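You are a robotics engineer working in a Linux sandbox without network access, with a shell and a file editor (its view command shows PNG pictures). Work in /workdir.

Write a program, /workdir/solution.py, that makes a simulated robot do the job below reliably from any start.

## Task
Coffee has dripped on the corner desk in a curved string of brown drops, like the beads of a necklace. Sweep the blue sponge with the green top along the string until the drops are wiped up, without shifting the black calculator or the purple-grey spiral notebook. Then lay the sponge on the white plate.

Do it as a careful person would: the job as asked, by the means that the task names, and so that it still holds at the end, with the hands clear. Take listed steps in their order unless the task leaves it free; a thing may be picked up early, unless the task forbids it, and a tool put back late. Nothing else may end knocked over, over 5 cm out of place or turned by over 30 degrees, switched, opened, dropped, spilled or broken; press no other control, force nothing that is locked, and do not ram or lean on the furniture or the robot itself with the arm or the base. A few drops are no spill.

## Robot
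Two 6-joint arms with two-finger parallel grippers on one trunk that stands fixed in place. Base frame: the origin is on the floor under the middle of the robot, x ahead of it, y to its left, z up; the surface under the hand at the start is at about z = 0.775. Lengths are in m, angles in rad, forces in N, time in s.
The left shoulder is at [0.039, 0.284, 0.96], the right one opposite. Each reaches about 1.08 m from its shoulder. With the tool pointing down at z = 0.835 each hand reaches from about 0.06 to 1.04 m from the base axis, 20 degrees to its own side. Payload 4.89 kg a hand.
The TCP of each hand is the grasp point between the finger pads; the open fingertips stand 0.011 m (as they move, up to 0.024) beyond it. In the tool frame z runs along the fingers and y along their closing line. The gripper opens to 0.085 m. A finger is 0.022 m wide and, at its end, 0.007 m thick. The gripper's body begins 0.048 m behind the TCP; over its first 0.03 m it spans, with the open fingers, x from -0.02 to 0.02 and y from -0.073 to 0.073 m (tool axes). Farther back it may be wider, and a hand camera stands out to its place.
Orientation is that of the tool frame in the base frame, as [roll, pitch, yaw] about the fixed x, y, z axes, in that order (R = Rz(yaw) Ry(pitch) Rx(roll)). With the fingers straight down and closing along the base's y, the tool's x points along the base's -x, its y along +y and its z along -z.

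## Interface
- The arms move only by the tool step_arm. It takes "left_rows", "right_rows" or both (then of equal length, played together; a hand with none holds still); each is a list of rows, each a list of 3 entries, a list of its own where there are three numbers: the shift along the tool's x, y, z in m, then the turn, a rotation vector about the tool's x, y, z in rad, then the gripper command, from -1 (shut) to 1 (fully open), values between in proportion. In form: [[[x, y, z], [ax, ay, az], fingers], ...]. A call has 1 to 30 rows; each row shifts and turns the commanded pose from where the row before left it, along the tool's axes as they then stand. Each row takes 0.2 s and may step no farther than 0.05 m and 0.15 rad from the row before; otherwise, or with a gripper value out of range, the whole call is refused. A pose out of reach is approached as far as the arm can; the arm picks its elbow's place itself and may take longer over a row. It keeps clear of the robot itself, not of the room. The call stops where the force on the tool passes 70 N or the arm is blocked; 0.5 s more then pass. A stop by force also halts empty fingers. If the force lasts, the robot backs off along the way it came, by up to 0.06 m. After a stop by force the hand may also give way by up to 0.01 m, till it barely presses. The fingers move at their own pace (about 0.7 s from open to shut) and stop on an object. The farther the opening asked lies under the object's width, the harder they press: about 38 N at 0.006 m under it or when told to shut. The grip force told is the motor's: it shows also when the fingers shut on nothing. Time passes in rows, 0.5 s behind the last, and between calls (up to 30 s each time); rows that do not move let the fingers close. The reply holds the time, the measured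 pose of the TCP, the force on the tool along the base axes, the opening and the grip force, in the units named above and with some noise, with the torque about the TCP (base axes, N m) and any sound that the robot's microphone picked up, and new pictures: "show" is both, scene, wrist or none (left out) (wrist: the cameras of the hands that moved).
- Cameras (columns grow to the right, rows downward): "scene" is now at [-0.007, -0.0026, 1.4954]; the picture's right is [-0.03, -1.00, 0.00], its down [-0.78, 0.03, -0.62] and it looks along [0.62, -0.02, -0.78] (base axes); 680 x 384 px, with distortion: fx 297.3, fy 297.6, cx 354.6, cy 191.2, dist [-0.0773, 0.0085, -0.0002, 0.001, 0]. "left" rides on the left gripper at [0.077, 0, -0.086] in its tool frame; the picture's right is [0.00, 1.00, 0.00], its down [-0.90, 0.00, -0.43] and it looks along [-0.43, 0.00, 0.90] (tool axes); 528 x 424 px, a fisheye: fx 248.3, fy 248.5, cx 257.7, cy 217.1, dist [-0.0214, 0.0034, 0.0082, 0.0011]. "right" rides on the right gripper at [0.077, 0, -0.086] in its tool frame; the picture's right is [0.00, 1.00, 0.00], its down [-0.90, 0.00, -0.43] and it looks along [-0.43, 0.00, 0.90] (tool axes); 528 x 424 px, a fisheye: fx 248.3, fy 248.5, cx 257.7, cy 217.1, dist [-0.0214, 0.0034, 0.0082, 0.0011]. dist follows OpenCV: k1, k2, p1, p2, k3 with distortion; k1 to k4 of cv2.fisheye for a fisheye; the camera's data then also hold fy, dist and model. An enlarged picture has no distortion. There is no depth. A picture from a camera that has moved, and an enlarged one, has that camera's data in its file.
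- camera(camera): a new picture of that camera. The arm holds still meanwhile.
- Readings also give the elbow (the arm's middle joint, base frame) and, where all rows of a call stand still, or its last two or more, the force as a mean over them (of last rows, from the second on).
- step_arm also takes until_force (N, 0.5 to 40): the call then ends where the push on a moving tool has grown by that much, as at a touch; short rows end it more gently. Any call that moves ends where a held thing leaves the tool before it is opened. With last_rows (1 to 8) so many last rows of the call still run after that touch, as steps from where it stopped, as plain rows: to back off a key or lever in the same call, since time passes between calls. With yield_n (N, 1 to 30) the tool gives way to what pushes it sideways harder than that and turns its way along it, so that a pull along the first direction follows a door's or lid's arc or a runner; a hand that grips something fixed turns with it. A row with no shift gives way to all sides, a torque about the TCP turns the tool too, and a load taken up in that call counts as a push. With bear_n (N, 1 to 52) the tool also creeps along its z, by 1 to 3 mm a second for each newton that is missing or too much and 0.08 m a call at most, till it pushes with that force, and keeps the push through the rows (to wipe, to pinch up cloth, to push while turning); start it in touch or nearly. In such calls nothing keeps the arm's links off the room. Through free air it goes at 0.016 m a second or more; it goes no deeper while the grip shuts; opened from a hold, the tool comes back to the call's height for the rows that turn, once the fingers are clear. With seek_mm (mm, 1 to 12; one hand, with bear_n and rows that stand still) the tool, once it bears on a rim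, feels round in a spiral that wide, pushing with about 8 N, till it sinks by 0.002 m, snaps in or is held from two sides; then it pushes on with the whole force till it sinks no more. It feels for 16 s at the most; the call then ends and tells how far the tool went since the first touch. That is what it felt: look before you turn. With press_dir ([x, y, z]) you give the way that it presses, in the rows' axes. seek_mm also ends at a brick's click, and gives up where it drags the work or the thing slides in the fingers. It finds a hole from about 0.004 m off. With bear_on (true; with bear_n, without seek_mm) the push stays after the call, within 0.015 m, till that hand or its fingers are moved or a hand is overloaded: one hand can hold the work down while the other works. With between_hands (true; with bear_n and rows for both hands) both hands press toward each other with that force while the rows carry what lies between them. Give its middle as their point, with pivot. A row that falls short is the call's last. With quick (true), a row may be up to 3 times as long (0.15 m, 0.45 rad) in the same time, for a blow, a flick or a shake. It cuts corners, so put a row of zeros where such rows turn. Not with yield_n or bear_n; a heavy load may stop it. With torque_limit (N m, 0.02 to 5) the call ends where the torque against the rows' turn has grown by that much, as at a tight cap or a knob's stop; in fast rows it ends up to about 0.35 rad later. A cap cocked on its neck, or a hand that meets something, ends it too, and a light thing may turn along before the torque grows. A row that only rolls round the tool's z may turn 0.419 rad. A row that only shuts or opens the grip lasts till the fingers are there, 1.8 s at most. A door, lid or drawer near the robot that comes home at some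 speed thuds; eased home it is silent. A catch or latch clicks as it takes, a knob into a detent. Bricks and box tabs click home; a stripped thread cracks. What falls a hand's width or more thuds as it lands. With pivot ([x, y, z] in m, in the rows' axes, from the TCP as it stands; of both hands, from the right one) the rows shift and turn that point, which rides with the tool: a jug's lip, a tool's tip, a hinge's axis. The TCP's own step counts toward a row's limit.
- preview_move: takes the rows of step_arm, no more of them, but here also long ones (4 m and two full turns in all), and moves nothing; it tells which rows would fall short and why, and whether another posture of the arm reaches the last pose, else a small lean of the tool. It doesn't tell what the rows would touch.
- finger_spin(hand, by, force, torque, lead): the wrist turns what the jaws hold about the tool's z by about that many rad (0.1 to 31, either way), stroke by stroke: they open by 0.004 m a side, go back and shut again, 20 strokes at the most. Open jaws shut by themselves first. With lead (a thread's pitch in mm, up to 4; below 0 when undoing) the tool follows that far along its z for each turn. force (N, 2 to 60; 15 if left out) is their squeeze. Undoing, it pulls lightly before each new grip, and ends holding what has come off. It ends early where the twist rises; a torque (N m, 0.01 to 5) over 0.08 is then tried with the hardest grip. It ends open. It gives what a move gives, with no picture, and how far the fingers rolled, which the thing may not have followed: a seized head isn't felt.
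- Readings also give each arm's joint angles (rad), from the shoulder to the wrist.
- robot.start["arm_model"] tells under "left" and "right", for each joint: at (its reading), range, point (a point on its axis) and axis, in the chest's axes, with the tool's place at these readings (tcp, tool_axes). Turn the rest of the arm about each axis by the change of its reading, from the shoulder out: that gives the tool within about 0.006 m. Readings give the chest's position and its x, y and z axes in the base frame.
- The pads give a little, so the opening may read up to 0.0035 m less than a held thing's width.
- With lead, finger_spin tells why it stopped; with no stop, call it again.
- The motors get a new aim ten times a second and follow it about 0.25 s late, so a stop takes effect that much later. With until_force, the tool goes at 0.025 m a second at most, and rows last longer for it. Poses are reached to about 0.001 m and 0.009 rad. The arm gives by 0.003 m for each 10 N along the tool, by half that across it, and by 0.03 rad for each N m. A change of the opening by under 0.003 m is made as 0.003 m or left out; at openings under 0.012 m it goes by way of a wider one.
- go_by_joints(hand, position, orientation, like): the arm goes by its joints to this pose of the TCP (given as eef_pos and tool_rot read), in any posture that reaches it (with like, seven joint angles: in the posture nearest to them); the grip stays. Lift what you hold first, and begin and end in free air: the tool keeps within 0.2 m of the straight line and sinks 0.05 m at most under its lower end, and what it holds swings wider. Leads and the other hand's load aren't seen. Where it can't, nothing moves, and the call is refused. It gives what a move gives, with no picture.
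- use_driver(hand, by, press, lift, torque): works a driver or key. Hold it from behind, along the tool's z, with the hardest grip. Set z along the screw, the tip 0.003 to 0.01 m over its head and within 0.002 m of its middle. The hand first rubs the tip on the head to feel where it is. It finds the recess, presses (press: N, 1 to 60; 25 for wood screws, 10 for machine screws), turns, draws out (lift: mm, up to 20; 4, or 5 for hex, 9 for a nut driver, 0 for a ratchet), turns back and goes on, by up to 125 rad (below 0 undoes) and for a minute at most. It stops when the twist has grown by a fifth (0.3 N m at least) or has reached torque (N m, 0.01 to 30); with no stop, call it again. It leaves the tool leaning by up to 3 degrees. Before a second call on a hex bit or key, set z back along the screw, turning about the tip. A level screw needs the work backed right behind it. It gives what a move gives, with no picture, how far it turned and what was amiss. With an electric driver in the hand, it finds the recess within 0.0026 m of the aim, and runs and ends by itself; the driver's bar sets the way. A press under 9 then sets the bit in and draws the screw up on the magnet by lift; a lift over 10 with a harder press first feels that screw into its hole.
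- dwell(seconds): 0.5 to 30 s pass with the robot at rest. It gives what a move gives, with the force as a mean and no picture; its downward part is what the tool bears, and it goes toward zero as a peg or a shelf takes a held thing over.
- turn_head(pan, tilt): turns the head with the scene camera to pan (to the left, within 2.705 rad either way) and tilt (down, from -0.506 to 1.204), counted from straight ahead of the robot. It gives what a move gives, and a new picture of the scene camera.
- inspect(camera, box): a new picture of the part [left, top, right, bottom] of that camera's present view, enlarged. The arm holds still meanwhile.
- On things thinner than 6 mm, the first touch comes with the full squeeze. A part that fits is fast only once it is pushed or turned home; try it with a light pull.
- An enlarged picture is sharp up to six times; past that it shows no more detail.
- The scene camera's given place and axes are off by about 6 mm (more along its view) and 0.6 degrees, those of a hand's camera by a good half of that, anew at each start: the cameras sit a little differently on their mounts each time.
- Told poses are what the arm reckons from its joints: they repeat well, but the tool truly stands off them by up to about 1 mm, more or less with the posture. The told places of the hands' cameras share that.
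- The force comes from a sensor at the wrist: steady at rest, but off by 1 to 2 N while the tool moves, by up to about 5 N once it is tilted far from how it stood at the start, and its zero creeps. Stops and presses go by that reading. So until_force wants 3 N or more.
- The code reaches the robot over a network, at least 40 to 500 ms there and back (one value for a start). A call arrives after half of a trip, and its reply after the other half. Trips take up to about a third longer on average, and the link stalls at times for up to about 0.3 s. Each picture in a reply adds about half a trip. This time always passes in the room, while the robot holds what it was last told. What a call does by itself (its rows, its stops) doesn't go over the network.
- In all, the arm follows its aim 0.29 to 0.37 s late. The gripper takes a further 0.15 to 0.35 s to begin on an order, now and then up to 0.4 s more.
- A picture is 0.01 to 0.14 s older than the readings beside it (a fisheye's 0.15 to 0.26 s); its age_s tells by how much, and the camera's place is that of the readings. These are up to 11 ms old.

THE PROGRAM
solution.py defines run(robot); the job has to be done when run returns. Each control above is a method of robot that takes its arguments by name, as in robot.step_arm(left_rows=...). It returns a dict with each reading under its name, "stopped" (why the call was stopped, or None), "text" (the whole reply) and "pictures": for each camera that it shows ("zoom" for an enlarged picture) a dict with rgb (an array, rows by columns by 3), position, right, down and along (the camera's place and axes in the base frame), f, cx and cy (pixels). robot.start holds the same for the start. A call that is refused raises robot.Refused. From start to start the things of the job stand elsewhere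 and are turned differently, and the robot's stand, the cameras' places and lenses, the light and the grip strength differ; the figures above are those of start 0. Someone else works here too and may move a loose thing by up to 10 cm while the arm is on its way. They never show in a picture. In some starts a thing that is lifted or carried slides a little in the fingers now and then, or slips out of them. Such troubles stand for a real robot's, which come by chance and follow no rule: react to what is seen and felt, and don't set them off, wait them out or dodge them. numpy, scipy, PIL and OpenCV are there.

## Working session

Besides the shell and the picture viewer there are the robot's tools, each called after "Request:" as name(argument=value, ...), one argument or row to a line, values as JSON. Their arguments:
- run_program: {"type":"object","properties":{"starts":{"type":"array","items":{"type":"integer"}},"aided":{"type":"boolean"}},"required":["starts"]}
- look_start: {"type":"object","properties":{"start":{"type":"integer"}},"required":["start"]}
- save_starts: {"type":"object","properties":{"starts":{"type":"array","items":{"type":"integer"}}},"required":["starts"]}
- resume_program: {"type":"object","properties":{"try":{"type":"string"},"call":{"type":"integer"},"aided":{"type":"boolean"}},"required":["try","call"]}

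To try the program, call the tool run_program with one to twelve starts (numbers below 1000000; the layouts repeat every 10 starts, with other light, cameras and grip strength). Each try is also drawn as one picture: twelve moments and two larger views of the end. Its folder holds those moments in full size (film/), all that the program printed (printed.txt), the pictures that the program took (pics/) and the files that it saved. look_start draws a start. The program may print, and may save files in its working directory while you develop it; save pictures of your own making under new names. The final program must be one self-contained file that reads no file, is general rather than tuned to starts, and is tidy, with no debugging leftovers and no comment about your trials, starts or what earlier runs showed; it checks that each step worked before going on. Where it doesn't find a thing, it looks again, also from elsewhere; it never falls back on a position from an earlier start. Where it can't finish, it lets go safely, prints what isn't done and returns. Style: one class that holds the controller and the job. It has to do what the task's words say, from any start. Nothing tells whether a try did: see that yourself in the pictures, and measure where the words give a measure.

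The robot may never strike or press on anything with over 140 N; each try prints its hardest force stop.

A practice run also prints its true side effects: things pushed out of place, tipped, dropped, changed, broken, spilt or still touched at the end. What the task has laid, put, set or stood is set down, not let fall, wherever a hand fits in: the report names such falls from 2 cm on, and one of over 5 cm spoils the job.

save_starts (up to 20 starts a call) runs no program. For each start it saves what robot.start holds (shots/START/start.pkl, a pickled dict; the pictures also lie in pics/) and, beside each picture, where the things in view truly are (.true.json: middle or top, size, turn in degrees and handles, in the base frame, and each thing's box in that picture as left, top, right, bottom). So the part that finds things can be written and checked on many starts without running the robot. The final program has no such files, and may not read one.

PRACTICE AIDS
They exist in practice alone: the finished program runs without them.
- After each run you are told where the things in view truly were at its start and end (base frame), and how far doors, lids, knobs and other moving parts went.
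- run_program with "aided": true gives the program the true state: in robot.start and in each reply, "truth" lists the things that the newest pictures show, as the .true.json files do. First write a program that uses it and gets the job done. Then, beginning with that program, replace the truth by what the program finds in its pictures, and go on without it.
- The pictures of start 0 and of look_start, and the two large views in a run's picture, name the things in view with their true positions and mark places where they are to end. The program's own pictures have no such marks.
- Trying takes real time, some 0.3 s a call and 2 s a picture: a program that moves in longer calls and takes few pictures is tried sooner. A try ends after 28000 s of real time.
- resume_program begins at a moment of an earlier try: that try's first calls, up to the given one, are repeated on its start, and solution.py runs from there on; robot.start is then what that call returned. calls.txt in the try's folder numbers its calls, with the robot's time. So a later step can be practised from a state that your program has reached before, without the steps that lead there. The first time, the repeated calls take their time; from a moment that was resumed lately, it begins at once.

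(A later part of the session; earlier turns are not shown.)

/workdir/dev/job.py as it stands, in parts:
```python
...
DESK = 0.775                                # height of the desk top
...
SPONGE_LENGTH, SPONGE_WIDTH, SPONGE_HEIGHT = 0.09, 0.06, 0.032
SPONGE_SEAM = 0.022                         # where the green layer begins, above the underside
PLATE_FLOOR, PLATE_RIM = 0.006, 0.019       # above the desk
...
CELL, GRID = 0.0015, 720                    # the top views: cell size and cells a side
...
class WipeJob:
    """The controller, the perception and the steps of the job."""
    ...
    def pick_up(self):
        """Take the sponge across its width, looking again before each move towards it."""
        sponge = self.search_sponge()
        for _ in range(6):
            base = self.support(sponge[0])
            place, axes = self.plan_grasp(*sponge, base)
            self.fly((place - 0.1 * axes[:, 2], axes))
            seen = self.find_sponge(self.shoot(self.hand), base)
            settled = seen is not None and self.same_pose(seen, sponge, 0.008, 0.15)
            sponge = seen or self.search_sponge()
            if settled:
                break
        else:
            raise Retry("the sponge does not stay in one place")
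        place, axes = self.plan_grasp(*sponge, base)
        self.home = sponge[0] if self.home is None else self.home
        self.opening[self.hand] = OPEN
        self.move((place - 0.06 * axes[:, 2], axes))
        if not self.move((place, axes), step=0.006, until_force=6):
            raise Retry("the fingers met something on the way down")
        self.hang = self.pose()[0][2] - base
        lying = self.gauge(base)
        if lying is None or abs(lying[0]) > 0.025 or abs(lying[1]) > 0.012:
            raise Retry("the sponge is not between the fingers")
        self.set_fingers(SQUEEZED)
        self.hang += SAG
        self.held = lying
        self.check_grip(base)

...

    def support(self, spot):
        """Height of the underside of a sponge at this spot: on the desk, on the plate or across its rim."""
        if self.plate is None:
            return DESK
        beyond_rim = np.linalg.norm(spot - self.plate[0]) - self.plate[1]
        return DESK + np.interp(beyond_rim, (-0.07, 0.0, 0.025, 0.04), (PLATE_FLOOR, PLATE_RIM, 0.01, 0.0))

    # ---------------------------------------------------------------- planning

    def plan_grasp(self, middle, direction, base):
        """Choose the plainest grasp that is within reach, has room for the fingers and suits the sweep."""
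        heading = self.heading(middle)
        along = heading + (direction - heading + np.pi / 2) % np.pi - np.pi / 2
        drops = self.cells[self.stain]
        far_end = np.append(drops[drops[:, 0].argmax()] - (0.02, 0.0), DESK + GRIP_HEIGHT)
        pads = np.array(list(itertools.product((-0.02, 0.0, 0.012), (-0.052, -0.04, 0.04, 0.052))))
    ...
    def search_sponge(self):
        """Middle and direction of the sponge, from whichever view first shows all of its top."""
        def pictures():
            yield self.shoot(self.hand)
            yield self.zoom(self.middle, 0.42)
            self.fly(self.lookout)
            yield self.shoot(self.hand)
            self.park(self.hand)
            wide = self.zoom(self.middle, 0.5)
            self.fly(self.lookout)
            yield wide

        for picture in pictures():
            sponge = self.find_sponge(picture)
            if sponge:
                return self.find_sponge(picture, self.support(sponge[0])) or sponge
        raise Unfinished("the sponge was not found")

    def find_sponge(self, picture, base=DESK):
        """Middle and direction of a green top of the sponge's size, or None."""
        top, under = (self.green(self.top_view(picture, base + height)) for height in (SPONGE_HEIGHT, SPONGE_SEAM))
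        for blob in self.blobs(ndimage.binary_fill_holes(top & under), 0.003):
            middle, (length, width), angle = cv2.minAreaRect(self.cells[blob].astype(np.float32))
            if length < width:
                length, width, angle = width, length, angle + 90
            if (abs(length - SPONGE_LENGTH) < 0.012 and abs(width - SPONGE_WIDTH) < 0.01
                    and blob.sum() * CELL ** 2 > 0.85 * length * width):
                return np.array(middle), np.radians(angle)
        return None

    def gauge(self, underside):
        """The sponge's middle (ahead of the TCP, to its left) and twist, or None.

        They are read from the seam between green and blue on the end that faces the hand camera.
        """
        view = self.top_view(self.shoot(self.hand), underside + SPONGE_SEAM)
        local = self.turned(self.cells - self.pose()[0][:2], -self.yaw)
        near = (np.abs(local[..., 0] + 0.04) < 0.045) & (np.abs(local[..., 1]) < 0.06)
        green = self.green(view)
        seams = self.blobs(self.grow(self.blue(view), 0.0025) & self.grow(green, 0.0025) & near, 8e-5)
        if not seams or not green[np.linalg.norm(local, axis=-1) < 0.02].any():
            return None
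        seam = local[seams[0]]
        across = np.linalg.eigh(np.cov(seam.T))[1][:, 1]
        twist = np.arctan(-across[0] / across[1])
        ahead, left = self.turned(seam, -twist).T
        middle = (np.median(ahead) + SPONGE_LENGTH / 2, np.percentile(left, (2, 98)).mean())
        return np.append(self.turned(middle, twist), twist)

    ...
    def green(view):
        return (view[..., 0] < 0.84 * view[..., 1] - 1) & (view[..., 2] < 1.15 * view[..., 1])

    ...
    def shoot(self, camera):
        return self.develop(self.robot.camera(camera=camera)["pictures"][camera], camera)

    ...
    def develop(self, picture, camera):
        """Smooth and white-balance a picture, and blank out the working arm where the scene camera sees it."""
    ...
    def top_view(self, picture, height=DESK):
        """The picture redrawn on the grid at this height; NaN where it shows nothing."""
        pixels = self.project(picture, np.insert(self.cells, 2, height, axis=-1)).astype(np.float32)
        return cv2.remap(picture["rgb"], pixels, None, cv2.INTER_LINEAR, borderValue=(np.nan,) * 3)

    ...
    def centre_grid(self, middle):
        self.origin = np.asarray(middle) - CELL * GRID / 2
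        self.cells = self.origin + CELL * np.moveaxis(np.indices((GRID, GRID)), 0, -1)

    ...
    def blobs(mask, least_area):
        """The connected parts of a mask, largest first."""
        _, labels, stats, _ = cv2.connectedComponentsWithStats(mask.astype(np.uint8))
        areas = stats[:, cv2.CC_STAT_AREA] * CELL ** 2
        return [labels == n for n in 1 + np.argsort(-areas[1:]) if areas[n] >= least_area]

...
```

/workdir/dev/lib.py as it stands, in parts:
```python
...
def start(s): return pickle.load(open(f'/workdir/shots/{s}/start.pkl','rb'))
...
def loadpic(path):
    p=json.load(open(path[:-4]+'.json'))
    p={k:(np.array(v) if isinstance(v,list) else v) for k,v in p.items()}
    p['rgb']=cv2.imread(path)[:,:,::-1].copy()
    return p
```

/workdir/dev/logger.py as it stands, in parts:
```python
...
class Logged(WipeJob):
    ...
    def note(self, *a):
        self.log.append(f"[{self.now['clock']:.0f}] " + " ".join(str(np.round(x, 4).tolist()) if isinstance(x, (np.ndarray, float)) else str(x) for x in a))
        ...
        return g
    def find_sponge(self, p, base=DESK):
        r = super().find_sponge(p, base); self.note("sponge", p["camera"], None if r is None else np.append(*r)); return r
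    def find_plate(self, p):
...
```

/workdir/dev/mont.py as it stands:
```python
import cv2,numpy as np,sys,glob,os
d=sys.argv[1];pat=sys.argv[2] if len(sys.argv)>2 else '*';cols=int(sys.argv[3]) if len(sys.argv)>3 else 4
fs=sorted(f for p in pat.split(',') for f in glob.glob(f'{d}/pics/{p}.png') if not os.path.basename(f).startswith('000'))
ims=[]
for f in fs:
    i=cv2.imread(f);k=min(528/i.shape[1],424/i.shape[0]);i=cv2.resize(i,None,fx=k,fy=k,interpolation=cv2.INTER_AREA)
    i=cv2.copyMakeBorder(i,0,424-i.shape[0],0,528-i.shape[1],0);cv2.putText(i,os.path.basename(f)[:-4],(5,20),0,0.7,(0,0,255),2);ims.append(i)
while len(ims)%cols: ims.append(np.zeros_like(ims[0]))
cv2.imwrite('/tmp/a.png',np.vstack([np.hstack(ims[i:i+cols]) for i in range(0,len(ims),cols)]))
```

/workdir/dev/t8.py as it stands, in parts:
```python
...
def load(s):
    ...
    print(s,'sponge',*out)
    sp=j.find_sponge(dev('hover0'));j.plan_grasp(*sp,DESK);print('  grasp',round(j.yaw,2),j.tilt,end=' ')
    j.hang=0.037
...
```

Request:
run_program(
  starts=[20,21,22,23,24,25,26,27,28,29],
  aided=true,
)

```text
start 20: the program ran to its end; ended at 140 s after 79 calls; force stops 0; side effects: none; picture: runs/008_start20/film.png
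truly, at the start (base frame, m): sponge middle [0.822, 0.16, 0.791]; side plate middle [0.617, -0.109, 0.785], turned -110.0 degrees; calculator middle [0.93, -0.112, 0.793], turned -134.0 degrees; spiral notebook middle [1.071, 0.074, 0.781], turned -95.0 degrees; small frame middle [0.881, -0.342, 0.842], turned -150.0 degrees; calculator plus key middle [0.85, -0.096, 0.791], slid to -0.0 (shut 0.0, open 0.003); calculator minus key middle [0.87, -0.116, 0.795], slid to -0.0 (shut 0.0, open 0.003); calculator times key middle [0.891, -0.135, 0.799], slid to -0.0 (shut 0.0, open 0.003); calculator divide key middle [0.912, -0.155, 0.803], slid to -0.0 (shut 0.0, open 0.003); calculator equals key middle [0.87, -0.075, 0.791], slid to -0.0 (shut 0.0, open 0.003); calculator three key middle [0.89, -0.095, 0.795], slid to -0.0 (shut 0.0, open 0.003); card holder middle [0.859, -0.435, 0.8], turned -150.0 degrees; calculator six key middle [0.911, -0.114, 0.799], slid to -0.0 (shut 0.0, open 0.003); calculator nine key middle [0.932, -0.134, 0.803], slid to -0.0 (shut 0.0, open 0.003); calculator zero key middle [0.89, -0.054, 0.791], slid to -0.0 (shut 0.0, open 0.003); calculator two key middle [0.91, -0.074, 0.795], slid to -0.0 (shut 0.0, open 0.003)
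truly, at the end (base frame, m): sponge middle [0.619, -0.106, 0.797]; side plate middle [0.617, -0.109, 0.785], turned -110.0 degrees; calculator middle [0.93, -0.112, 0.793], turned -134.0 degrees; spiral notebook middle [1.071, 0.074, 0.781], turned -95.0 degrees
truly, parts that move: calculator plus key slides from 0 (shut) to 3 (open) mm: -0 at the start, -0 to -0 on the way, -0 at the end; calculator minus key slides from 0 (shut) to 3 (open) mm: -0 at the start, -0 to -0 on the way, -0 at the end; calculator times key slides from 0 (shut) to 3 (open) mm: -0 at the start, -0 to -0 on the way, -0 at the end; calculator divide key slides from 0 (shut) to 3 (open) mm: -0 at the start, -0 to -0 on the way, -0 at the end; calculator equals key slides from 0 (shut) to 3 (open) mm: -0 at the start, -0 to -0 on the way, -0 at the end; calculator three key slides from 0 (shut) to 3 (open) mm: -0 at the start, -0 to -0 on the way, -0 at the end; calculator six key slides from 0 (shut) to 3 (open) mm: -0 at the start, -0 to -0 on the way, -0 at the end; calculator nine key slides from 0 (shut) to 3 (open) mm: -0 at the start, -0 to -0 on the way, -0 at the end
Taking the sponge afresh: the sponge is out of the fingers.
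Done: the drops are wiped up and the sponge lies on the plate.
('home',) rounds 1

start 21: the program ran to its end; ended at 139 s after 87 calls; force stops 0; side effects: none; picture: runs/008_start21/film.png
truly, at the start (base frame, m): sponge middle [0.878, 0.262, 0.791]; side plate middle [0.624, -0.153, 0.785], turned 7.0 degrees; calculator middle [0.942, -0.109, 0.793], turned 41.0 degrees; spiral notebook middle [1.001, 0.127, 0.781], turned -21.0 degrees; small frame middle [0.81, -0.271, 0.842], turned -150.0 degrees; card holder middle [0.788, -0.364, 0.8], turned -150.0 degrees; calculator seven key middle [0.898, -0.124, 0.803], slid to -0.0 (shut 0.0, open 0.003); calculator four key middle [0.917, -0.146, 0.799], slid to -0.0 (shut 0.0, open 0.003); calculator eight key middle [0.92, -0.105, 0.803], slid to -0.0 (shut 0.0, open 0.003)
truly, at the end (base frame, m): sponge middle [0.662, -0.049, 0.807]; side plate middle [0.624, -0.153, 0.785], turned 7.0 degrees; calculator middle [0.942, -0.109, 0.793], turned 41.0 degrees; spiral notebook middle [1.001, 0.127, 0.781], turned -21.0 degrees; calculator eight key middle [0.92, -0.105, 0.803], slid to -0.0 (shut 0.0, open 0.003); calculator nine key middle [0.942, -0.087, 0.803], slid to -0.0 (shut 0.0, open 0.003); calculator seven key middle [0.898, -0.124, 0.803], slid to -0.0 (shut 0.0, open 0.003); calculator divide key middle [0.964, -0.068, 0.803], slid to -0.0 (shut 0.0, open 0.003); calculator five key middle [0.939, -0.127, 0.799], slid to -0.0 (shut 0.0, open 0.003); calculator six key middle [0.961, -0.108, 0.799], slid to -0.0 (shut 0.0, open 0.003); calculator four key middle [0.917, -0.146, 0.799], slid to -0.0 (shut 0.0, open 0.003); calculator times key middle [0.983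, -0.09, 0.799], slid to -0.0 (shut 0.0, open 0.003); calculator two key middle [0.957, -0.149, 0.795], slid to -0.0 (shut 0.0, open 0.003); calculator three key middle [0.979, -0.13, 0.795], slid to -0.0 (shut 0.0, open 0.003); calculator one key middle [0.935, -0.168, 0.795], slid to -0.0 (shut 0.0, open 0.003); calculator minus key middle [1.001, -0.111, 0.795], slid to -0.0 (shut 0.0, open 0.003)
truly, parts that move: calculator seven key slides from 0 (shut) to 3 (open) mm: -0 at the start, -0 to -0 on the way, -0 at the end; calculator four key slides from 0 (shut) to 3 (open) mm: -0 at the start, -0 to -0 on the way, -0 at the end; calculator eight key slides from 0 (shut) to 3 (open) mm: -0 at the start, -0 to -0 on the way, -0 at the end; blind slat eleven turns from 0 (shut) to 68 (open) degrees: 50 at the start, 50 to 50 on the way, 50 at the end; blind slat ten turns from 0 (shut) to 68 (open) degrees: 50 at the start, 50 to 50 on the way, 50 at the end; blind slat twelve turns from 0 (shut) to 68 (open) degrees: 50 at the start, 50 to 50 on the way, 50 at the end; blind slat nine turns from 0 (shut) to 68 (open) degrees: 50 at the start, 50 to 50 on the way, 50 at the end; blind slat thirteen turns from 0 (shut) to 68 (open) degrees: 50 at the start, 50 to 50 on the way, 50 at the end
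Taking the sponge afresh: the sponge is out of the fingers.
Not done: the sponge was not found.
('rim', 0.1, 0.0) rounds 2

start 22: the program ran to its end; ended at 487 s after 326 calls; force stops 0; side effects: none; picture: runs/008_start22/film.png
truly, at the start (base frame, m): sponge middle [0.918, 0.223, 0.791]; side plate middle [0.599, -0.098, 0.785], turned 149.0 degrees; calculator middle [1.024, -0.085, 0.793], turned -128.0 degrees; spiral notebook middle [1.085, 0.124, 0.781], turned -147.0 degrees; small frame middle [0.845, -0.306, 0.842], turned -150.0 degrees; card holder middle [0.824, -0.399, 0.8], turned -150.0 degrees; blind slat eight middle [0.821, -0.576, 1.003], turned to 50.0 degrees (shut 0.0, open 68.0); blind slat nine middle [0.821, -0.576, 1.046], turned to 50.0 degrees (shut 0.0, open 68.0); blind slat seven middle [0.821, -0.576, 0.96], turned to 50.0 degrees (shut 0.0, open 68.0); blind slat ten middle [0.821, -0.576, 1.09], turned to 50.0 degrees (shut 0.0, open 68.0); blind slat six middle [0.821, -0.576, 0.916], turned to 50.0 degrees (shut 0.0, open 68.0); blind slat eleven middle [0.821, -0.576, 1.133], turned to 50.0 degrees (shut 0.0, open 68.0); blind slat five middle [0.821, -0.576, 0.873], turned to 50.0 degrees (shut 0.0, open 68.0); blind slat twelve middle [0.821, -0.576, 1.176], turned to 50.0 degrees (shut 0.0, open 68.0); blind slat four middle [0.821, -0.576, 0.83], turned to 50.0 degrees (shut 0.0, open 68.0); blind slat thirteen middle [0.821, -0.576, 1.219], turned to 50.0 degrees (shut 0.0, open 68.0)
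truly, at the end (base frame, m): sponge middle [0.7, -0.016, 0.803]; side plate middle [0.599, -0.098, 0.785], turned 149.0 degrees; calculator middle [1.024, -0.085, 0.793], turned -128.0 degrees; spiral notebook middle [1.085, 0.124, 0.781], turned -147.0 degrees; calculator plus key middle [0.942, -0.076, 0.791], slid to -0.0 (shut 0.0, open 0.003); calculator equals key middle [0.96, -0.054, 0.791], slid to -0.0 (shut 0.0, open 0.003); calculator zero key middle [0.978, -0.031, 0.791], slid to -0.0 (shut 0.0, open 0.003); calculator clear key middle [0.996, -0.008, 0.791], slid to -0.0 (shut 0.0, open 0.003); calculator minus key middle [0.965, -0.094, 0.795], slid to -0.0 (shut 0.0, open 0.003); calculator three key middle [0.983, -0.071, 0.795], slid to -0.0 (shut 0.0, open 0.003); calculator two key middle [1.001, -0.048, 0.795], slid to -0.0 (shut 0.0, open 0.003); calculator one key middle [1.018, -0.025, 0.795], slid to -0.0 (shut 0.0, open 0.003); calculator times key middle [0.988, -0.112, 0.799], slid to -0.0 (shut 0.0, open 0.003); calculator six key middle [1.006, -0.089, 0.799], slid to -0.0 (shut 0.0, open 0.003); calculator five key middle [1.023, -0.066, 0.799], slid to -0.0 (shut 0.0, open 0.003); calculator four key middle [1.041, -0.043, 0.799], slid to -0.0 (shut 0.0, open 0.003)
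truly, parts that move: blind slat eight turns from 0 (shut) to 68 (open) degrees: 50 at the start, 50 to 50 on the way, 50 at the end; blind slat nine turns from 0 (shut) to 68 (open) degrees: 50 at the start, 50 to 50 on the way, 50 at the end; blind slat seven turns from 0 (shut) to 68 (open) degrees: 50 at the start, 50 to 50 on the way, 50 at the end; blind slat ten turns from 0 (shut) to 68 (open) degrees: 50 at the start, 50 to 50 on the way, 50 at the end; blind slat six turns from 0 (shut) to 68 (open) degrees: 50 at the start, 50 to 50 on the way, 50 at the end; blind slat eleven turns from 0 (shut) to 68 (open) degrees: 50 at the start, 50 to 50 on the way, 50 at the end; blind slat five turns from 0 (shut) to 68 (open) degrees: 50 at the start, 50 to 50 on the way, 50 at the end; blind slat twelve turns from 0 (shut) to 68 (open) degrees: 50 at the start, 50 to 50 on the way, 50 at the end
Taking the sponge afresh: the sponge is out of the fingers.
Taking the sponge afresh: the sponge does not stay in one place.
Taking the sponge afresh: the sponge does not stay in one place.
Taking the sponge afresh: the sponge does not stay in one place.
Taking the sponge afresh: the sponge does not stay in one place.
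Taking the sponge afresh: the sponge does not stay in one place.
Taking the sponge afresh: the sponge does not stay in one place.
Taking the sponge afresh: the sponge does not stay in one place.
Not done: the sponge was not brought to rest on the plate.
('rim', 0.122, 0.0) rounds 1

start 23: the program ran to its end; ended at 129 s after 64 calls; force stops 0; side effects: none; picture: runs/008_start23/film.png
truly, at the start (base frame, m): sponge middle [0.877, 0.228, 0.791]; side plate middle [0.737, -0.184, 0.785], turned 83.0 degrees; calculator middle [1.016, -0.102, 0.793], turned -52.0 degrees; spiral notebook middle [1.165, 0.154, 0.781], turned 111.0 degrees; small frame middle [0.916, -0.306, 0.842], turned -150.0 degrees; blind slat ten middle [0.891, -0.576, 1.09], turned to 50.0 degrees (shut 0.0, open 68.0); blind slat eleven middle [0.891, -0.576, 1.133], turned to 50.0 degrees (shut 0.0, open 68.0); blind slat nine middle [0.891, -0.576, 1.046], turned to 50.0 degrees (shut 0.0, open 68.0); card holder middle [0.895, -0.399, 0.8], turned -150.0 degrees; blind slat twelve middle [0.891, -0.576, 1.176], turned to 50.0 degrees (shut 0.0, open 68.0); blind slat eight middle [0.891, -0.576, 1.003], turned to 50.0 degrees (shut 0.0, open 68.0)
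truly, at the end (base frame, m): sponge middle [0.769, -0.121, 0.806]; side plate middle [0.737, -0.184, 0.785], turned 83.0 degrees; calculator middle [1.016, -0.102, 0.793], turned -52.0 degrees; spiral notebook middle [1.165, 0.154, 0.781], turned 111.0 degrees; calculator four key middle [0.98, -0.075, 0.799], slid to -0.0 (shut 0.0, open 0.003); calculator seven key middle [1.003, -0.058, 0.803], slid to -0.0 (shut 0.0, open 0.003); calculator one key middle [0.957, -0.093, 0.795], slid to -0.0 (shut 0.0, open 0.003); calculator clear key middle [0.935, -0.111, 0.791], slid to -0.0 (shut 0.0, open 0.003); calculator five key middle [0.998, -0.098, 0.799], slid to -0.0 (shut 0.0, open 0.003); calculator eight key middle [1.02, -0.081, 0.803], slid to -0.0 (shut 0.0, open 0.003); calculator two key middle [0.975, -0.116, 0.795], slid to -0.0 (shut 0.0, open 0.003); calculator zero key middle [0.952, -0.134, 0.791], slid to -0.0 (shut 0.0, open 0.003); calculator six key middle [1.016, -0.121, 0.799], slid to -0.0 (shut 0.0, open 0.003); calculator nine key middle [1.038, -0.104, 0.803], slid to -0.0 (shut 0.0, open 0.003); calculator three key middle [0.993, -0.139, 0.795], slid to -0.0 (shut 0.0, open 0.003); calculator equals key middle [0.97, -0.156, 0.791], slid to -0.0 (shut 0.0, open 0.003)
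truly, parts that move: blind slat ten turns from 0 (shut) to 68 (open) degrees: 50 at the start, 50 to 50 on the way, 50 at the end; blind slat eleven turns from 0 (shut) to 68 (open) degrees: 50 at the start, 50 to 50 on the way, 50 at the end; blind slat nine turns from 0 (shut) to 68 (open) degrees: 50 at the start, 50 to 50 on the way, 50 at the end; blind slat twelve turns from 0 (shut) to 68 (open) degrees: 50 at the start, 50 to 50 on the way, 50 at the end; blind slat eight turns from 0 (shut) to 68 (open) degrees: 50 at the start, 50 to 50 on the way, 50 at the end; calculator four key slides from 0 (shut) to 3 (open) mm: -0 at the start, -0 to -0 on the way, -0 at the end; calculator seven key slides from 0 (shut) to 3 (open) mm: -0 at the start, -0 to -0 on the way, -0 at the end; calculator one key slides from 0 (shut) to 3 (open) mm: -0 at the start, -0 to -0 on the way, -0 at the end
Taking the sponge afresh: the sponge is out of the fingers.
Not done: the sponge was not found.
('rim', 0.085, -1.5) rounds 1

start 24: the program ran to its end; ended at 143 s after 81 calls; force stops 0; side effects: none; picture: runs/008_start24/film.png
truly, at the start (base frame, m): sponge middle [0.853, 0.175, 0.791]; side plate middle [0.684, -0.138, 0.785], turned -118.0 degrees; calculator middle [0.988, -0.03, 0.793], turned -37.0 degrees; spiral notebook middle [1.137, 0.11, 0.781], turned -119.0 degrees; small frame middle [0.881, -0.342, 0.842], turned -150.0 degrees; card holder middle [0.859, -0.435, 0.8], turned -150.0 degrees; calculator clear key middle [0.911, -0.06, 0.791], slid to -0.0 (shut 0.0, open 0.003); calculator zero key middle [0.934, -0.077, 0.791], slid to -0.0 (shut 0.0, open 0.003)
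truly, at the end (base frame, m): sponge middle [0.699, -0.129, 0.797]; side plate middle [0.698, -0.131, 0.785], turned -122.0 degrees; calculator middle [0.988, -0.03, 0.793], turned -37.0 degrees; spiral notebook middle [1.137, 0.11, 0.781], turned -119.0 degrees
truly, parts that move: calculator clear key slides from 0 (shut) to 3 (open) mm: -0 at the start, -0 to -0 on the way, -0 at the end; calculator zero key slides from 0 (shut) to 3 (open) mm: -0 at the start, -0 to -0 on the way, -0 at the end; calculator four key slides from 0 (shut) to 3 (open) mm: -0 at the start, -0 to -0 on the way, -0 at the end; calculator one key slides from 0 (shut) to 3 (open) mm: -0 at the start, -0 to -0 on the way, -0 at the end; calculator seven key slides from 0 (shut) to 3 (open) mm: -0 at the start, -0 to -0 on the way, -0 at the end; calculator five key slides from 0 (shut) to 3 (open) mm: -0 at the start, -0 to -0 on the way, -0 at the end; calculator two key slides from 0 (shut) to 3 (open) mm: -0 at the start, -0 to -0 on the way, -0 at the end; calculator eight key slides from 0 (shut) to 3 (open) mm: -0 at the start, -0 to -0 on the way, -0 at the end
Done: the drops are wiped up and the sponge lies on the plate.
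('push', 0.022) rounds 1

start 25: the program ran to its end; ended at 179 s after 94 calls; force stops 0; side effects: none; picture: runs/008_start25/film.png
truly, at the start (base frame, m): sponge middle [0.95, 0.133, 0.791]; side plate middle [0.762, -0.176, 0.785], turned -152.0 degrees; calculator middle [1.064, -0.194, 0.793], turned -135.0 degrees; spiral notebook middle [1.104, 0.026, 0.781], turned -145.0 degrees; small frame middle [0.952, -0.342, 0.842], turned -150.0 degrees
truly, at the end (base frame, m): sponge middle [0.763, -0.173, 0.797]; side plate middle [0.762, -0.176, 0.785], turned -152.0 degrees; calculator middle [1.064, -0.194, 0.793], turned -135.0 degrees; spiral notebook middle [1.104, 0.026, 0.781], turned -145.0 degrees
truly, parts that move: calculator zero key slides from 0 (shut) to 3 (open) mm: -0 at the start, -0 to -0 on the way, -0 at the end; calculator clear key slides from 0 (shut) to 3 (open) mm: -0 at the start, -0 to -0 on the way, -0 at the end; calculator equals key slides from 0 (shut) to 3 (open) mm: -0 at the start, -0 to -0 on the way, -0 at the end; calculator plus key slides from 0 (shut) to 3 (open) mm: -0 at the start, -0 to -0 on the way, -0 at the end; calculator two key slides from 0 (shut) to 3 (open) mm: -0 at the start, -0 to -0 on the way, -0 at the end; calculator one key slides from 0 (shut) to 3 (open) mm: -0 at the start, -0 to -0 on the way, -0 at the end; calculator three key slides from 0 (shut) to 3 (open) mm: -0 at the start, -0 to -0 on the way, -0 at the end; calculator minus key slides from 0 (shut) to 3 (open) mm: -0 at the start, -0 to -0 on the way, -0 at the end
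Taking the sponge afresh: the sweep was stopped.
Done: the drops are wiped up and the sponge lies on the plate.
('sweep',) rounds 1

start 26: the program ran to its end; ended at 91 s after 61 calls; force stops 0; side effects: none; picture: runs/008_start26/film.png
truly, at the start (base frame, m): sponge middle [0.765, 0.195, 0.791]; side plate middle [0.613, -0.076, 0.785], turned -167.0 degrees; calculator middle [0.987, -0.016, 0.793], turned 141.0 degrees; spiral notebook middle [1.129, 0.189, 0.781], turned -91.0 degrees; small frame middle [0.881, -0.271, 0.842], turned -150.0 degrees; card holder middle [0.859, -0.364, 0.8], turned -150.0 degrees
truly, at the end (base frame, m): sponge middle [0.616, -0.075, 0.797]; side plate middle [0.613, -0.076, 0.785], turned -167.0 degrees; calculator middle [0.987, -0.016, 0.793], turned 141.0 degrees; spiral notebook middle [1.129, 0.189, 0.781], turned -91.0 degrees
truly, parts that move: calculator divide key slides from 0 (shut) to 3 (open) mm: -0 at the start, -0 to -0 on the way, -0 at the end; calculator times key slides from 0 (shut) to 3 (open) mm: -0 at the start, -0 to -0 on the way, -0 at the end; calculator minus key slides from 0 (shut) to 3 (open) mm: -0 at the start, -0 to -0 on the way, -0 at the end; calculator nine key slides from 0 (shut) to 3 (open) mm: -0 at the start, -0 to -0 on the way, -0 at the end; calculator six key slides from 0 (shut) to 3 (open) mm: -0 at the start, -0 to -0 on the way, -0 at the end; calculator plus key slides from 0 (shut) to 3 (open) mm: -0 at the start, -0 to -0 on the way, -0 at the end; calculator three key slides from 0 (shut) to 3 (open) mm: -0 at the start, -0 to -0 on the way, -0 at the end; calculator eight key slides from 0 (shut) to 3 (open) mm: -0 at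 the start, -0 to -0 on the way, -0 at the end
Done: the drops are wiped up and the sponge lies on the plate.
('right',) rounds 1

start 27: the program ran to its end; ended at 174 s after 88 calls; force stops 0; side effects: none; picture: runs/008_start27/film.png
truly, at the start (base frame, m): sponge middle [0.94, 0.206, 0.791]; side plate middle [0.721, -0.194, 0.785], turned 16.0 degrees; calculator middle [1.095, -0.112, 0.793], turned 171.0 degrees; spiral notebook middle [1.191, 0.162, 0.781], turned 47.0 degrees; small frame middle [0.916, -0.306, 0.842], turned -150.0 degrees
truly, at the end (base frame, m): sponge middle [0.723, -0.189, 0.797]; side plate middle [0.721, -0.194, 0.785], turned 16.0 degrees; calculator middle [1.095, -0.112, 0.793], turned 171.0 degrees; spiral notebook middle [1.191, 0.162, 0.781], turned 47.0 degrees
truly, parts that move: calculator plus key slides from 0 (shut) to 3 (open) mm: -0 at the start, -0 to -0 on the way, -0 at the end; calculator minus key slides from 0 (shut) to 3 (open) mm: -0 at the start, -0 to -0 on the way, -0 at the end; calculator times key slides from 0 (shut) to 3 (open) mm: -0 at the start, -0 to -0 on the way, -0 at the end; calculator divide key slides from 0 (shut) to 3 (open) mm: -0 at the start, -0 to -0 on the way, -0 at the end; calculator equals key slides from 0 (shut) to 3 (open) mm: -0 at the start, -0 to -0 on the way, -0 at the end; calculator three key slides from 0 (shut) to 3 (open) mm: -0 at the start, -0 to -0 on the way, -0 at the end; calculator zero key slides from 0 (shut) to 3 (open) mm: -0 at the start, -0 to -0 on the way, -0 at the end; right pedestal top drawer slides from 0 (shut) to 332 (open) mm: 0 at the start, 0 to 0 on the way, 0 at the end
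Done: the drops are wiped up and the sponge lies on the plate.
('far', (0.995, 0.2), 1.2) rounds 1

start 28: the program ran to its end; ended at 113 s after 67 calls; force stops 0; side effects: none; picture: runs/008_start28/film.png
truly, at the start (base frame, m): sponge middle [0.904, 0.145, 0.791]; side plate middle [0.662, -0.226, 0.785], turned -58.0 degrees; calculator middle [1.053, -0.083, 0.793], turned 128.0 degrees; spiral notebook middle [1.138, 0.105, 0.781], turned 51.0 degrees; small frame middle [0.916, -0.377, 0.842], turned -150.0 degrees; card holder middle [0.895, -0.47, 0.8], turned -150.0 degrees; blind slat ten middle [0.891, -0.647, 1.09], turned to 50.0 degrees (shut 0.0, open 68.0); blind slat nine middle [0.891, -0.647, 1.046], turned to 50.0 degrees (shut 0.0, open 68.0); blind slat eleven middle [0.891, -0.647, 1.133], turned to 50.0 degrees (shut 0.0, open 68.0); blind slat eight middle [0.891, -0.647, 1.003], turned to 50.0 degrees (shut 0.0, open 68.0)
truly, at the end (base frame, m): sponge middle [0.663, -0.222, 0.797]; side plate middle [0.662, -0.226, 0.785], turned -58.0 degrees; calculator middle [1.053, -0.083, 0.793], turned 128.0 degrees; spiral notebook middle [1.138, 0.105, 0.781], turned 51.0 degrees
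truly, parts that move: blind slat ten turns from 0 (shut) to 68 (open) degrees: 50 at the start, 50 to 50 on the way, 50 at the end; blind slat nine turns from 0 (shut) to 68 (open) degrees: 50 at the start, 50 to 50 on the way, 50 at the end; blind slat eleven turns from 0 (shut) to 68 (open) degrees: 50 at the start, 50 to 50 on the way, 50 at the end; blind slat eight turns from 0 (shut) to 68 (open) degrees: 50 at the start, 50 to 50 on the way, 50 at the end; calculator divide key slides from 0 (shut) to 3 (open) mm: -0 at the start, -0 to -0 on the way, -0 at the end; calculator nine key slides from 0 (shut) to 3 (open) mm: -0 at the start, -0 to -0 on the way, -0 at the end; calculator times key slides from 0 (shut) to 3 (open) mm: -0 at the start, -0 to -0 on the way, -0 at the end; calculator eight key slides from 0 (shut) to 3 (open) mm: -0 at the start, -0 to -0 on the way, -0 at the end
Taking the sponge afresh: the fingers met something on the way down.
Done: the drops are wiped up and the sponge lies on the plate.
('sponge', (0.0, 0.035)) rounds 1

start 29: the program ran to its end; ended at 124 s after 81 calls; force stops 0; side effects: none; picture: runs/008_start29/film.png
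truly, at the start (base frame, m): sponge middle [0.886, 0.202, 0.791]; side plate middle [0.711, -0.207, 0.785], turned 42.0 degrees; calculator middle [0.977, -0.088, 0.793], turned -137.0 degrees; spiral notebook middle [1.101, 0.084, 0.781], turned 0.0 degrees; small frame middle [0.916, -0.306, 0.842], turned -150.0 degrees; calculator plus key middle [0.897, -0.067, 0.791], slid to -0.0 (shut 0.0, open 0.003); calculator minus key middle [0.917, -0.088, 0.795], slid to -0.0 (shut 0.0, open 0.003); calculator times key middle [0.937, -0.109, 0.799], slid to -0.0 (shut 0.0, open 0.003)
truly, at the end (base frame, m): sponge middle [0.713, -0.205, 0.797]; side plate middle [0.711, -0.207, 0.785], turned 42.0 degrees; calculator middle [0.977, -0.088, 0.793], turned -137.0 degrees; spiral notebook middle [1.101, 0.084, 0.781], turned 0.0 degrees
truly, parts that move: calculator plus key slides from 0 (shut) to 3 (open) mm: -0 at the start, -0 to -0 on the way, -0 at the end; calculator minus key slides from 0 (shut) to 3 (open) mm: -0 at the start, -0 to -0 on the way, -0 at the end; calculator times key slides from 0 (shut) to 3 (open) mm: -0 at the start, -0 to -0 on the way, -0 at the end; calculator zero key slides from 0 (shut) to 3 (open) mm: -0 at the start, -0 to -0 on the way, -0 at the end; calculator clear key slides from 0 (shut) to 3 (open) mm: -0 at the start, -0 to -0 on the way, -0 at the end; calculator equals key slides from 0 (shut) to 3 (open) mm: -0 at the start, -0 to -0 on the way, -0 at the end; calculator two key slides from 0 (shut) to 3 (open) mm: -0 at the start, -0 to -0 on the way, -0 at the end; calculator one key slides from 0 (shut) to 3 (open) mm: -0 at the start, -0 to -0 on the way, -0 at the end
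Done: the drops are wiped up and the sponge lies on the plate.
('plate', (0.07, 0.07)) rounds 1
```

```bash
cd /workdir/runs; for s in 21 22 23; do echo == $s; grep -A16 FAULT 008_start$s/log.txt | cut -c1-110; done; echo; grep -E 'dirt|plan|plate' 008_start21/log.txt | head -20 | cut -c1-60; for s in 21 22 23; do ls 008_start$s/pics/*png | xargs -n1 basename | awk -F_ '$1>55 && $1<112' | tr '\n' ' '; echo; done
```

```text
== 21
[110] FAULT ('rim', 0.1, 0.0)
[110] plate scene [0.6245, -0.1541, 0.1001]
[115] gauge [0.004, 0.0006, 0.0107] z 0.8463 F [-0.3, -1.0, 0.9] 5.6 0.0441
[120] gauge [-0.0013, 0.009, 0.1139] z 0.8758 F [-0.5, -1.2, 1.3] 0.1 0.042
[125] sponge left None
[125] sponge scene None
[129] sponge left None
[137] sponge scene None
== 22
[85] FAULT ('rim', 0.122, 0.0)
[85] plate scene [0.6024, -0.0965, 0.0984]
[91] gauge [0.0065, 0.0002, 0.0075] z 0.8481 F [0.2, 0.0, -0.5] 5.1 0.0437
[97] gauge [-0.0098, 0.0014, 0.0071] z 0.8782 F [-0.4, -0.8, -0.2] 0.1 0.0415
[102] sponge left None
[102] sponge scene None
[106] sponge left [0.7007, -0.0174, 0.6987]
[106] sponge left [0.7025, -0.0149, 0.6947]
[106] grasp [0.6998, -0.0171, 0.8122] 0.6947 (0.3, 0)
[110] sponge left None
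[110] sponge left None
[110] sponge scene None
[115] sponge left [0.7011, -0.0182, 0.7045]
[115] sponge left [0.7032, -0.0159, 0.7023]
[115] grasp [0.7005, -0.0182, 0.8123] 0.7023 (0.3, 0)
[118] sponge left None
[118] sponge left None
== 23
[94] FAULT ('rim', 0.085, -1.5)
[94] plate scene [0.7392, -0.1847, 0.1]
[100] gauge [0.0055, 0.0009, 0.0229] z 0.8465 F [-0.3, -0.6, 0.9] 5.7 0.0436
[106] gauge [-0.0252, -0.0382, -1.1746] z 0.8772 F [-0.2, -0.7, 0.2] 0.0 0.0423
[112] sponge left None
[112] sponge scene None
[115] sponge left None
[126] sponge scene None

[19] plate scene [0.6247, -0.1539, 0.1002]
[32] plate scene [0.6242, -0.1546, 0.1003]
[32] dirt scene 3924
[32] plan 27 [[0.8156, 0.1153, -1.0257], [0.7626, 0.12, -0.8
[36] plate scene [0.6243, -0.1546, 0.1004]
[40] plate scene [0.6243, -0.1546, 0.1004]
[42] plate scene [0.6243, -0.1546, 0.1004]
[49] plate scene [0.6242, -0.1547, 0.1004]
[56] plate scene [0.6243, -0.1546, 0.1003]
[63] plate scene [0.6242, -0.1547, 0.1003]
[72] plate scene [0.6243, -0.1546, 0.1003]
[72] dirt scene 15
[72] plan 27 [[0.8156, 0.1153, -0.4657], [0.7626, 0.12, -0.4
[76] plate scene [0.6242, -0.1545, 0.1003]
[80] plate scene [0.6242, -0.1545, 0.1003]
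[82] plate scene [0.6243, -0.1546, 0.1004]
[88] plate scene [0.6242, -0.1547, 0.1003]
[95] plate scene [0.6242, -0.1546, 0.1004]
[101] plate scene [0.6243, -0.1547, 0.1003]
[110] plate scene [0.6242, -0.1545, 0.1003]
057_left.png 058_zoom.png 061_left.png 062_zoom.png 065_left.png 066_zoom.png 069_left.png 070_zoom.png 073_left.png 074_zoom.png 077_left.png 078_zoom.png 081_left.png 082_zoom.png 086_left.png 087_zoom.png 088_zoom.png 091_left.png 095_left.png 099_left.png 100_zoom.png 102_left.png 105_zoom.png 
057_left.png 058_zoom.png 059_zoom.png 062_left.png 067_left.png 071_left.png 072_zoom.png 074_left.png 077_left.png 078_left.png 079_zoom.png 081_left.png 084_left.png 085_left.png 086_zoom.png 088_left.png 091_left.png 092_left.png 093_zoom.png 095_left.png 098_left.png 099_left.png 100_zoom.png 102_left.png 105_left.png 106_left.png 107_zoom.png 109_left.png 
058_left.png 059_zoom.png 060_zoom.png 063_left.png 068_left.png 071_left.png 072_zoom.png 075_left.png 078_zoom.png 
```

```bash
cd /workdir/dev; python mont.py ../runs/008_start21 '099*,102*,105*' 3; cp /tmp/a.png /tmp/b.png; python mont.py ../runs/008_start22 '071*,074*,077*' 3; cp /tmp/a.png /tmp/c.png; python mont.py ../runs/008_start23 '071*,075*,078*' 3; python -c "
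import cv2,numpy as np
cv2.imwrite('/tmp/a.png',cv2.resize(np.vstack([cv2.imread(f'/tmp/{k}.png') for k in 'bca']),None,fx=0.8,fy=0.8,interpolation=cv2.INTER_AREA))"
```

```text
(no output)
```

View /tmp/a.png

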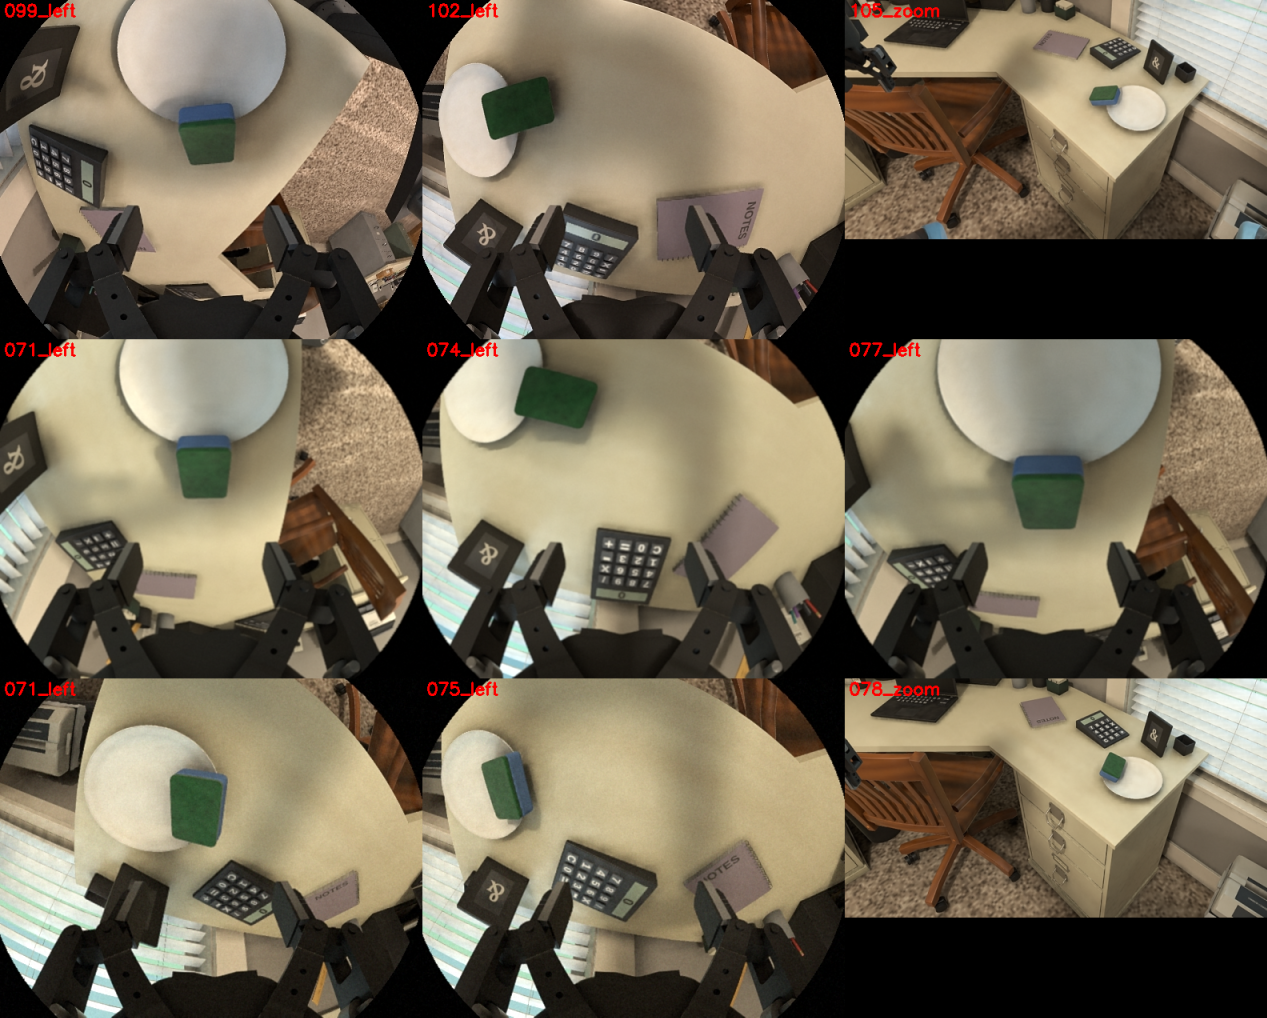

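```bash
cd /workdir/dev; python - <<'E'
s=open('job.py').read()
def rep(a,b):
    global s
    assert s.count(a)==1,(a,s.count(a))
    s=s.replace(a,b)
def block(start,end,new):
    global s
    a=s.index(start);b=s.index(end,a);s=s[:a]+new+s[b:]
block("    def support(self, spot):","    # ---------------------------------------------------------------- planning","")
block("    def find_sponge(self, picture, base=DESK):","    def gauge(self, underside):",'''    def find_sponge(self, picture):
        """Middle, direction and underside height of the green top that best fits the sponge; or None."""
        finds = []
        for base, possible in self.supports():
            top, under = (self.green(self.top_view(picture, base + height)) for height in (SPONGE_HEIGHT, SPONGE_SEAM))
            for blob in self.blobs(ndimage.binary_fill_holes(top & under), 0.003):
                middle, (length, width), angle = cv2.minAreaRect(self.cells[blob].astype(np.float32))
                if length < width:
                    length, width, angle = width, length, angle + 90
                fill = blob.sum() * CELL ** 2 / (length * width)
                misfit = np.hypot(length - SPONGE_LENGTH, width - SPONGE_WIDTH)
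                if misfit < 0.014 and fill > 0.85 and possible[blob].mean() > 0.5:
                    finds.append((misfit, (np.array(middle), np.radians(angle), base[blob].mean())))
        return min(finds, key=lambda find: find[0])[1] if finds else None

    def supports(self):
        """The ways the sponge can lie, each as a map of its underside's height and one of where it can lie so."""
        beyond_rim = np.ones((GRID, GRID))
        if self.plate:
            beyond_rim = np.linalg.norm(self.cells - self.plate[0], axis=-1) - self.plate[1]
        yield np.full((GRID, GRID), DESK), beyond_rim > 0.02
        if self.plate:
            yield np.full((GRID, GRID), DESK + PLATE_FLOOR), beyond_rim < -0.05
            for slope, inner, outer in ((0.2, -0.065, 0.005), (-0.25, 0.01, 0.05), (-0.45, -0.005, 0.04)):
                height = DESK + PLATE_RIM + slope * np.clip(beyond_rim, -0.1, 0.1)
                yield height, (inner < beyond_rim) & (beyond_rim < outer)

''')
rep("return self.find_sponge(picture, self.support(sponge[0])) or sponge","return sponge")
rep("""            base = self.support(sponge[0])
            place, axes = self.plan_grasp(*sponge, base)
""","""            place, axes = self.plan_grasp(*sponge)
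""")
rep("seen = self.find_sponge(self.shoot(self.hand), base)","seen = self.find_sponge(self.shoot(self.hand))")
rep("""        place, axes = self.plan_grasp(*sponge, base)
        self.home = sponge[0] if self.home is None else self.home
""","""        middle, _, base = sponge
        place, axes = self.plan_grasp(*sponge)
        self.home = middle if self.home is None else self.home
""")
rep('''"""Middle and direction of the sponge, from whichever view first shows all of its top."""''','''"""Find the sponge in whichever view first shows all of its top."""''')
open('job.py','w').write(s)
s=open('logger.py').read()
rep("""    def find_sponge(self, p, base=DESK):
        r = super().find_sponge(p, base); self.note("sponge", p["camera"], None if r is None else np.append(*r)); return r""","""    def find_sponge(self, p):
        r = super().find_sponge(p); self.note("sponge", p["camera"], None if r is None else np.r_[r]); return r""")
open('logger.py','w').write(s)
s=open('t8.py').read()
rep("j.plan_grasp(*sp,DESK)","j.plan_grasp(*sp)")
open('t8.py','w').write(s)
E
cat > t15.py <<'E'
from t8 import *
for s,names,t in ((21,['099_left','102_left','105_zoom'],(0.662,-0.049,0.807)),(22,['071_left','074_left','077_left','072_zoom'],(0.7,-0.016,0.803)),(23,['071_left','075_left','078_zoom'],(0.769,-0.121,0.806))):
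    j,D,dev=load(s);j.now=D['scene']['now']
    for n in names:
        p=loadpic(f'../runs/008_start{s}/pics/{n}.png');t0=time.time();r=j.find_sponge(j.develop(p,'left' if 'left' in n else 'scene'))
        print(s,n,None if r is None else (np.round(1000*(np.r_[r[0],r[2]+0.016]-t)),round(r[1],2)),round(time.time()-t0,1))
E
python t15.py; python t8.py | grep sponge
```

```text
21 099_left (array([ 4., 10., -8.]), np.float64(1.25)) 0.2
21 102_left (array([ 2.,  3., -5.]), np.float64(1.24)) 0.2
21 105_zoom (array([ 5.,  3., -1.]), np.float64(1.41)) 0.2
22 071_left None 0.2
22 074_left (array([ 4.,  3., -9.]), np.float64(0.69)) 0.2
22 077_left (array([ 1.,  1., -1.]), np.float64(0.69)) 0.2
22 072_zoom (array([ 5.,  3., -2.]), np.float64(0.73)) 0.2
23 071_left (array([-1., -3., -1.]), np.float64(2.77)) 0.2
23 075_left (array([ 0., -4., -2.]), np.float64(2.76)) 0.2
23 078_zoom (array([ 1., -5., -2.]), np.float64(2.78)) 0.1
20 sponge [ 1.9 -0.6] [-0.1 -1.1] [-0.3 -1.5] [ 0.  -1.4] [ 0.5 -0.8]
21 sponge [4.2 0.6] None [4.2 0.9] [3.2 2.1] [ 2.5 -0.5]
22 sponge [-1.9 -1.9] None [-1.6 -0.8] [-1.7 -1.6] [0.1 0.5]
23 sponge [-0.7  0.1] [-0.6  0.2] None [-0.5  0.2] [-0.2 -0.5]
24 sponge [0.1 0.7] [-0.6 -0.3] None [-0.5  1.1] [-0.3 -0.5]
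25 sponge [-0.9 -1.6] [-1.2 -0.9] [-0.9 -1.6] [-0.8 -1.1] [-1.1 -1.2]
26 sponge [ 1.9 -1.2] [ 0.3 -2.4] None None [-0.5 -0.7]
27 sponge [1.1 0.6] [-0.3 -1.4] [ 0.1 -1.2] [ 0.1 -0.9] [-0.7 -1.1]
28 sponge [1.2 0.6] [ 1.  -0.6] [ 1.  -0.5] [ 1.2 -0.9] [-0.2  1. ]
29 sponge [ 0.7 -1. ] [ 0.4 -1.9] [-0.7 -1.8] [ 0.3 -1.7] [-0.5 -0.4]
```

```bash
cd /workdir/dev; python - <<'E'
s=open('job.py').read()
def rep(a,b):
    global s
    assert s.count(a)==1,(a,s.count(a))
    s=s.replace(a,b)
rep("""                if misfit < 0.014 and fill > 0.85 and possible[blob].mean() > 0.5:
                    finds.append((misfit, (np.array(middle), np.radians(angle), base[blob].mean())))
""","""                cell = tuple(np.argwhere(blob).mean(0).astype(int))
                if misfit < 0.014 and fill > 0.85 and possible[cell]:
                    finds.append((misfit, (np.array(middle), np.radians(angle), base[cell])))
""")
open('job.py','w').write(s)
E
python t15.py | cut -c1-45; cat > dirt.py <<'E'
# the pictures in which the program judged the desk, with what it took for dirt
from lib import *
from job import *
import sys,types
ims=[]
for run in sys.argv[1:]:
  for k in pickle.load(open(f'../runs/{run}/keep.pkl','rb')):
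    if k[0]!='dirt': continue
    p,st=k[1],k[2];j=WipeJob(types.SimpleNamespace(start=start(0)));j.mount=st['mount'];j.centre_grid(st['origin']+CELL*GRID/2)
    p['rgb']=p['rgb'].astype(np.float32);v=np.nan_to_num(j.top_view(p))[...,::-1].clip(0,255).astype(np.uint8);v=cv2.resize(v,None,fx=2,fy=2)
    m=np.unpackbits(st['dirt']).reshape(GRID,GRID)
    cs,_=cv2.findContours(cv2.resize(m,None,fx=2,fy=2,interpolation=0),cv2.RETR_LIST,cv2.CHAIN_APPROX_NONE);cv2.drawContours(v,cs,-1,(255,0,255),1)
    v=v[720-130:720+150,720-150:720+110][::-1,::-1].copy();cv2.putText(v,run[-6:]+' '+p['camera'],(3,15),0,0.5,(0,0,255),1);ims.append(v)
while len(ims)%7: ims.append(ims[0]*0)
cv2.imwrite('/tmp/a.png',np.vstack([np.hstack(ims[i:i+7]) for i in range(0,len(ims),7)]))
E
python dirt.py 008_start21 008_start24 008_start27 008_start26 008_start25; grep -E 'grasp|plan|gauge' ../runs/008_start27/log.txt | head -9 | cut -c1-150
```

```text
21 099_left (array([ 4., 10., -7.]), np.float
21 102_left (array([ 2.,  4., -1.]), np.float
21 105_zoom (array([ 5.,  3., -0.]), np.float
22 071_left (array([ 3.,  1., -0.]), np.float
22 074_left (array([ 4.,  4., -1.]), np.float
22 077_left (array([ 1.,  1., -0.]), np.float
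22 072_zoom (array([ 5.,  3., -1.]), np.float
23 071_left (array([-1., -3., -3.]), np.float
23 075_left (array([ 0., -4., -3.]), np.float
23 078_zoom (array([ 1., -5., -3.]), np.float
[76] grasp [0.9901, 0.2025, 0.8104] 1.2178 (0.3, -0.22)
[83] grasp [0.991, 0.2027, 0.8104] 1.212 (0.3, -0.22)
[88] gauge [0.0045, -0.0028, -0.0049] z 0.8104 F [0.4, 0.5, 1.4] 0.2 0.0804
[92] gauge [0.0051, -0.0052, -0.0253] z 0.8124 F [-0.8, 0.5, 4.6] 6.4 0.0437
[97] gauge [0.0035, -0.0074, -0.0707] z 0.8507 F [-0.8, -0.4, 0.9] 4.9 0.0432
[97] plan 27 [[0.9244, 0.0827, -0.906], [0.8708, 0.0874, -0.976], [0.8211, 0.063, -0.451], [0.8082, 0.012, -0.311]] [0.098, 0.0547]
[102] gauge [0.0032, -0.0083, -0.078] z 0.8518 F [-0.6, 0.0, 0.3] 4.4 0.0432
[108] gauge [0.0045, -0.0063, -0.0167] z 0.8146 F [-0.8, -0.4, 4.9] 5.6 0.0437
[111] gauge [0.0045, -0.0063, -0.0167] z 0.8145 F [-0.9, -0.1, 4.8] 6.1 0.0437
```

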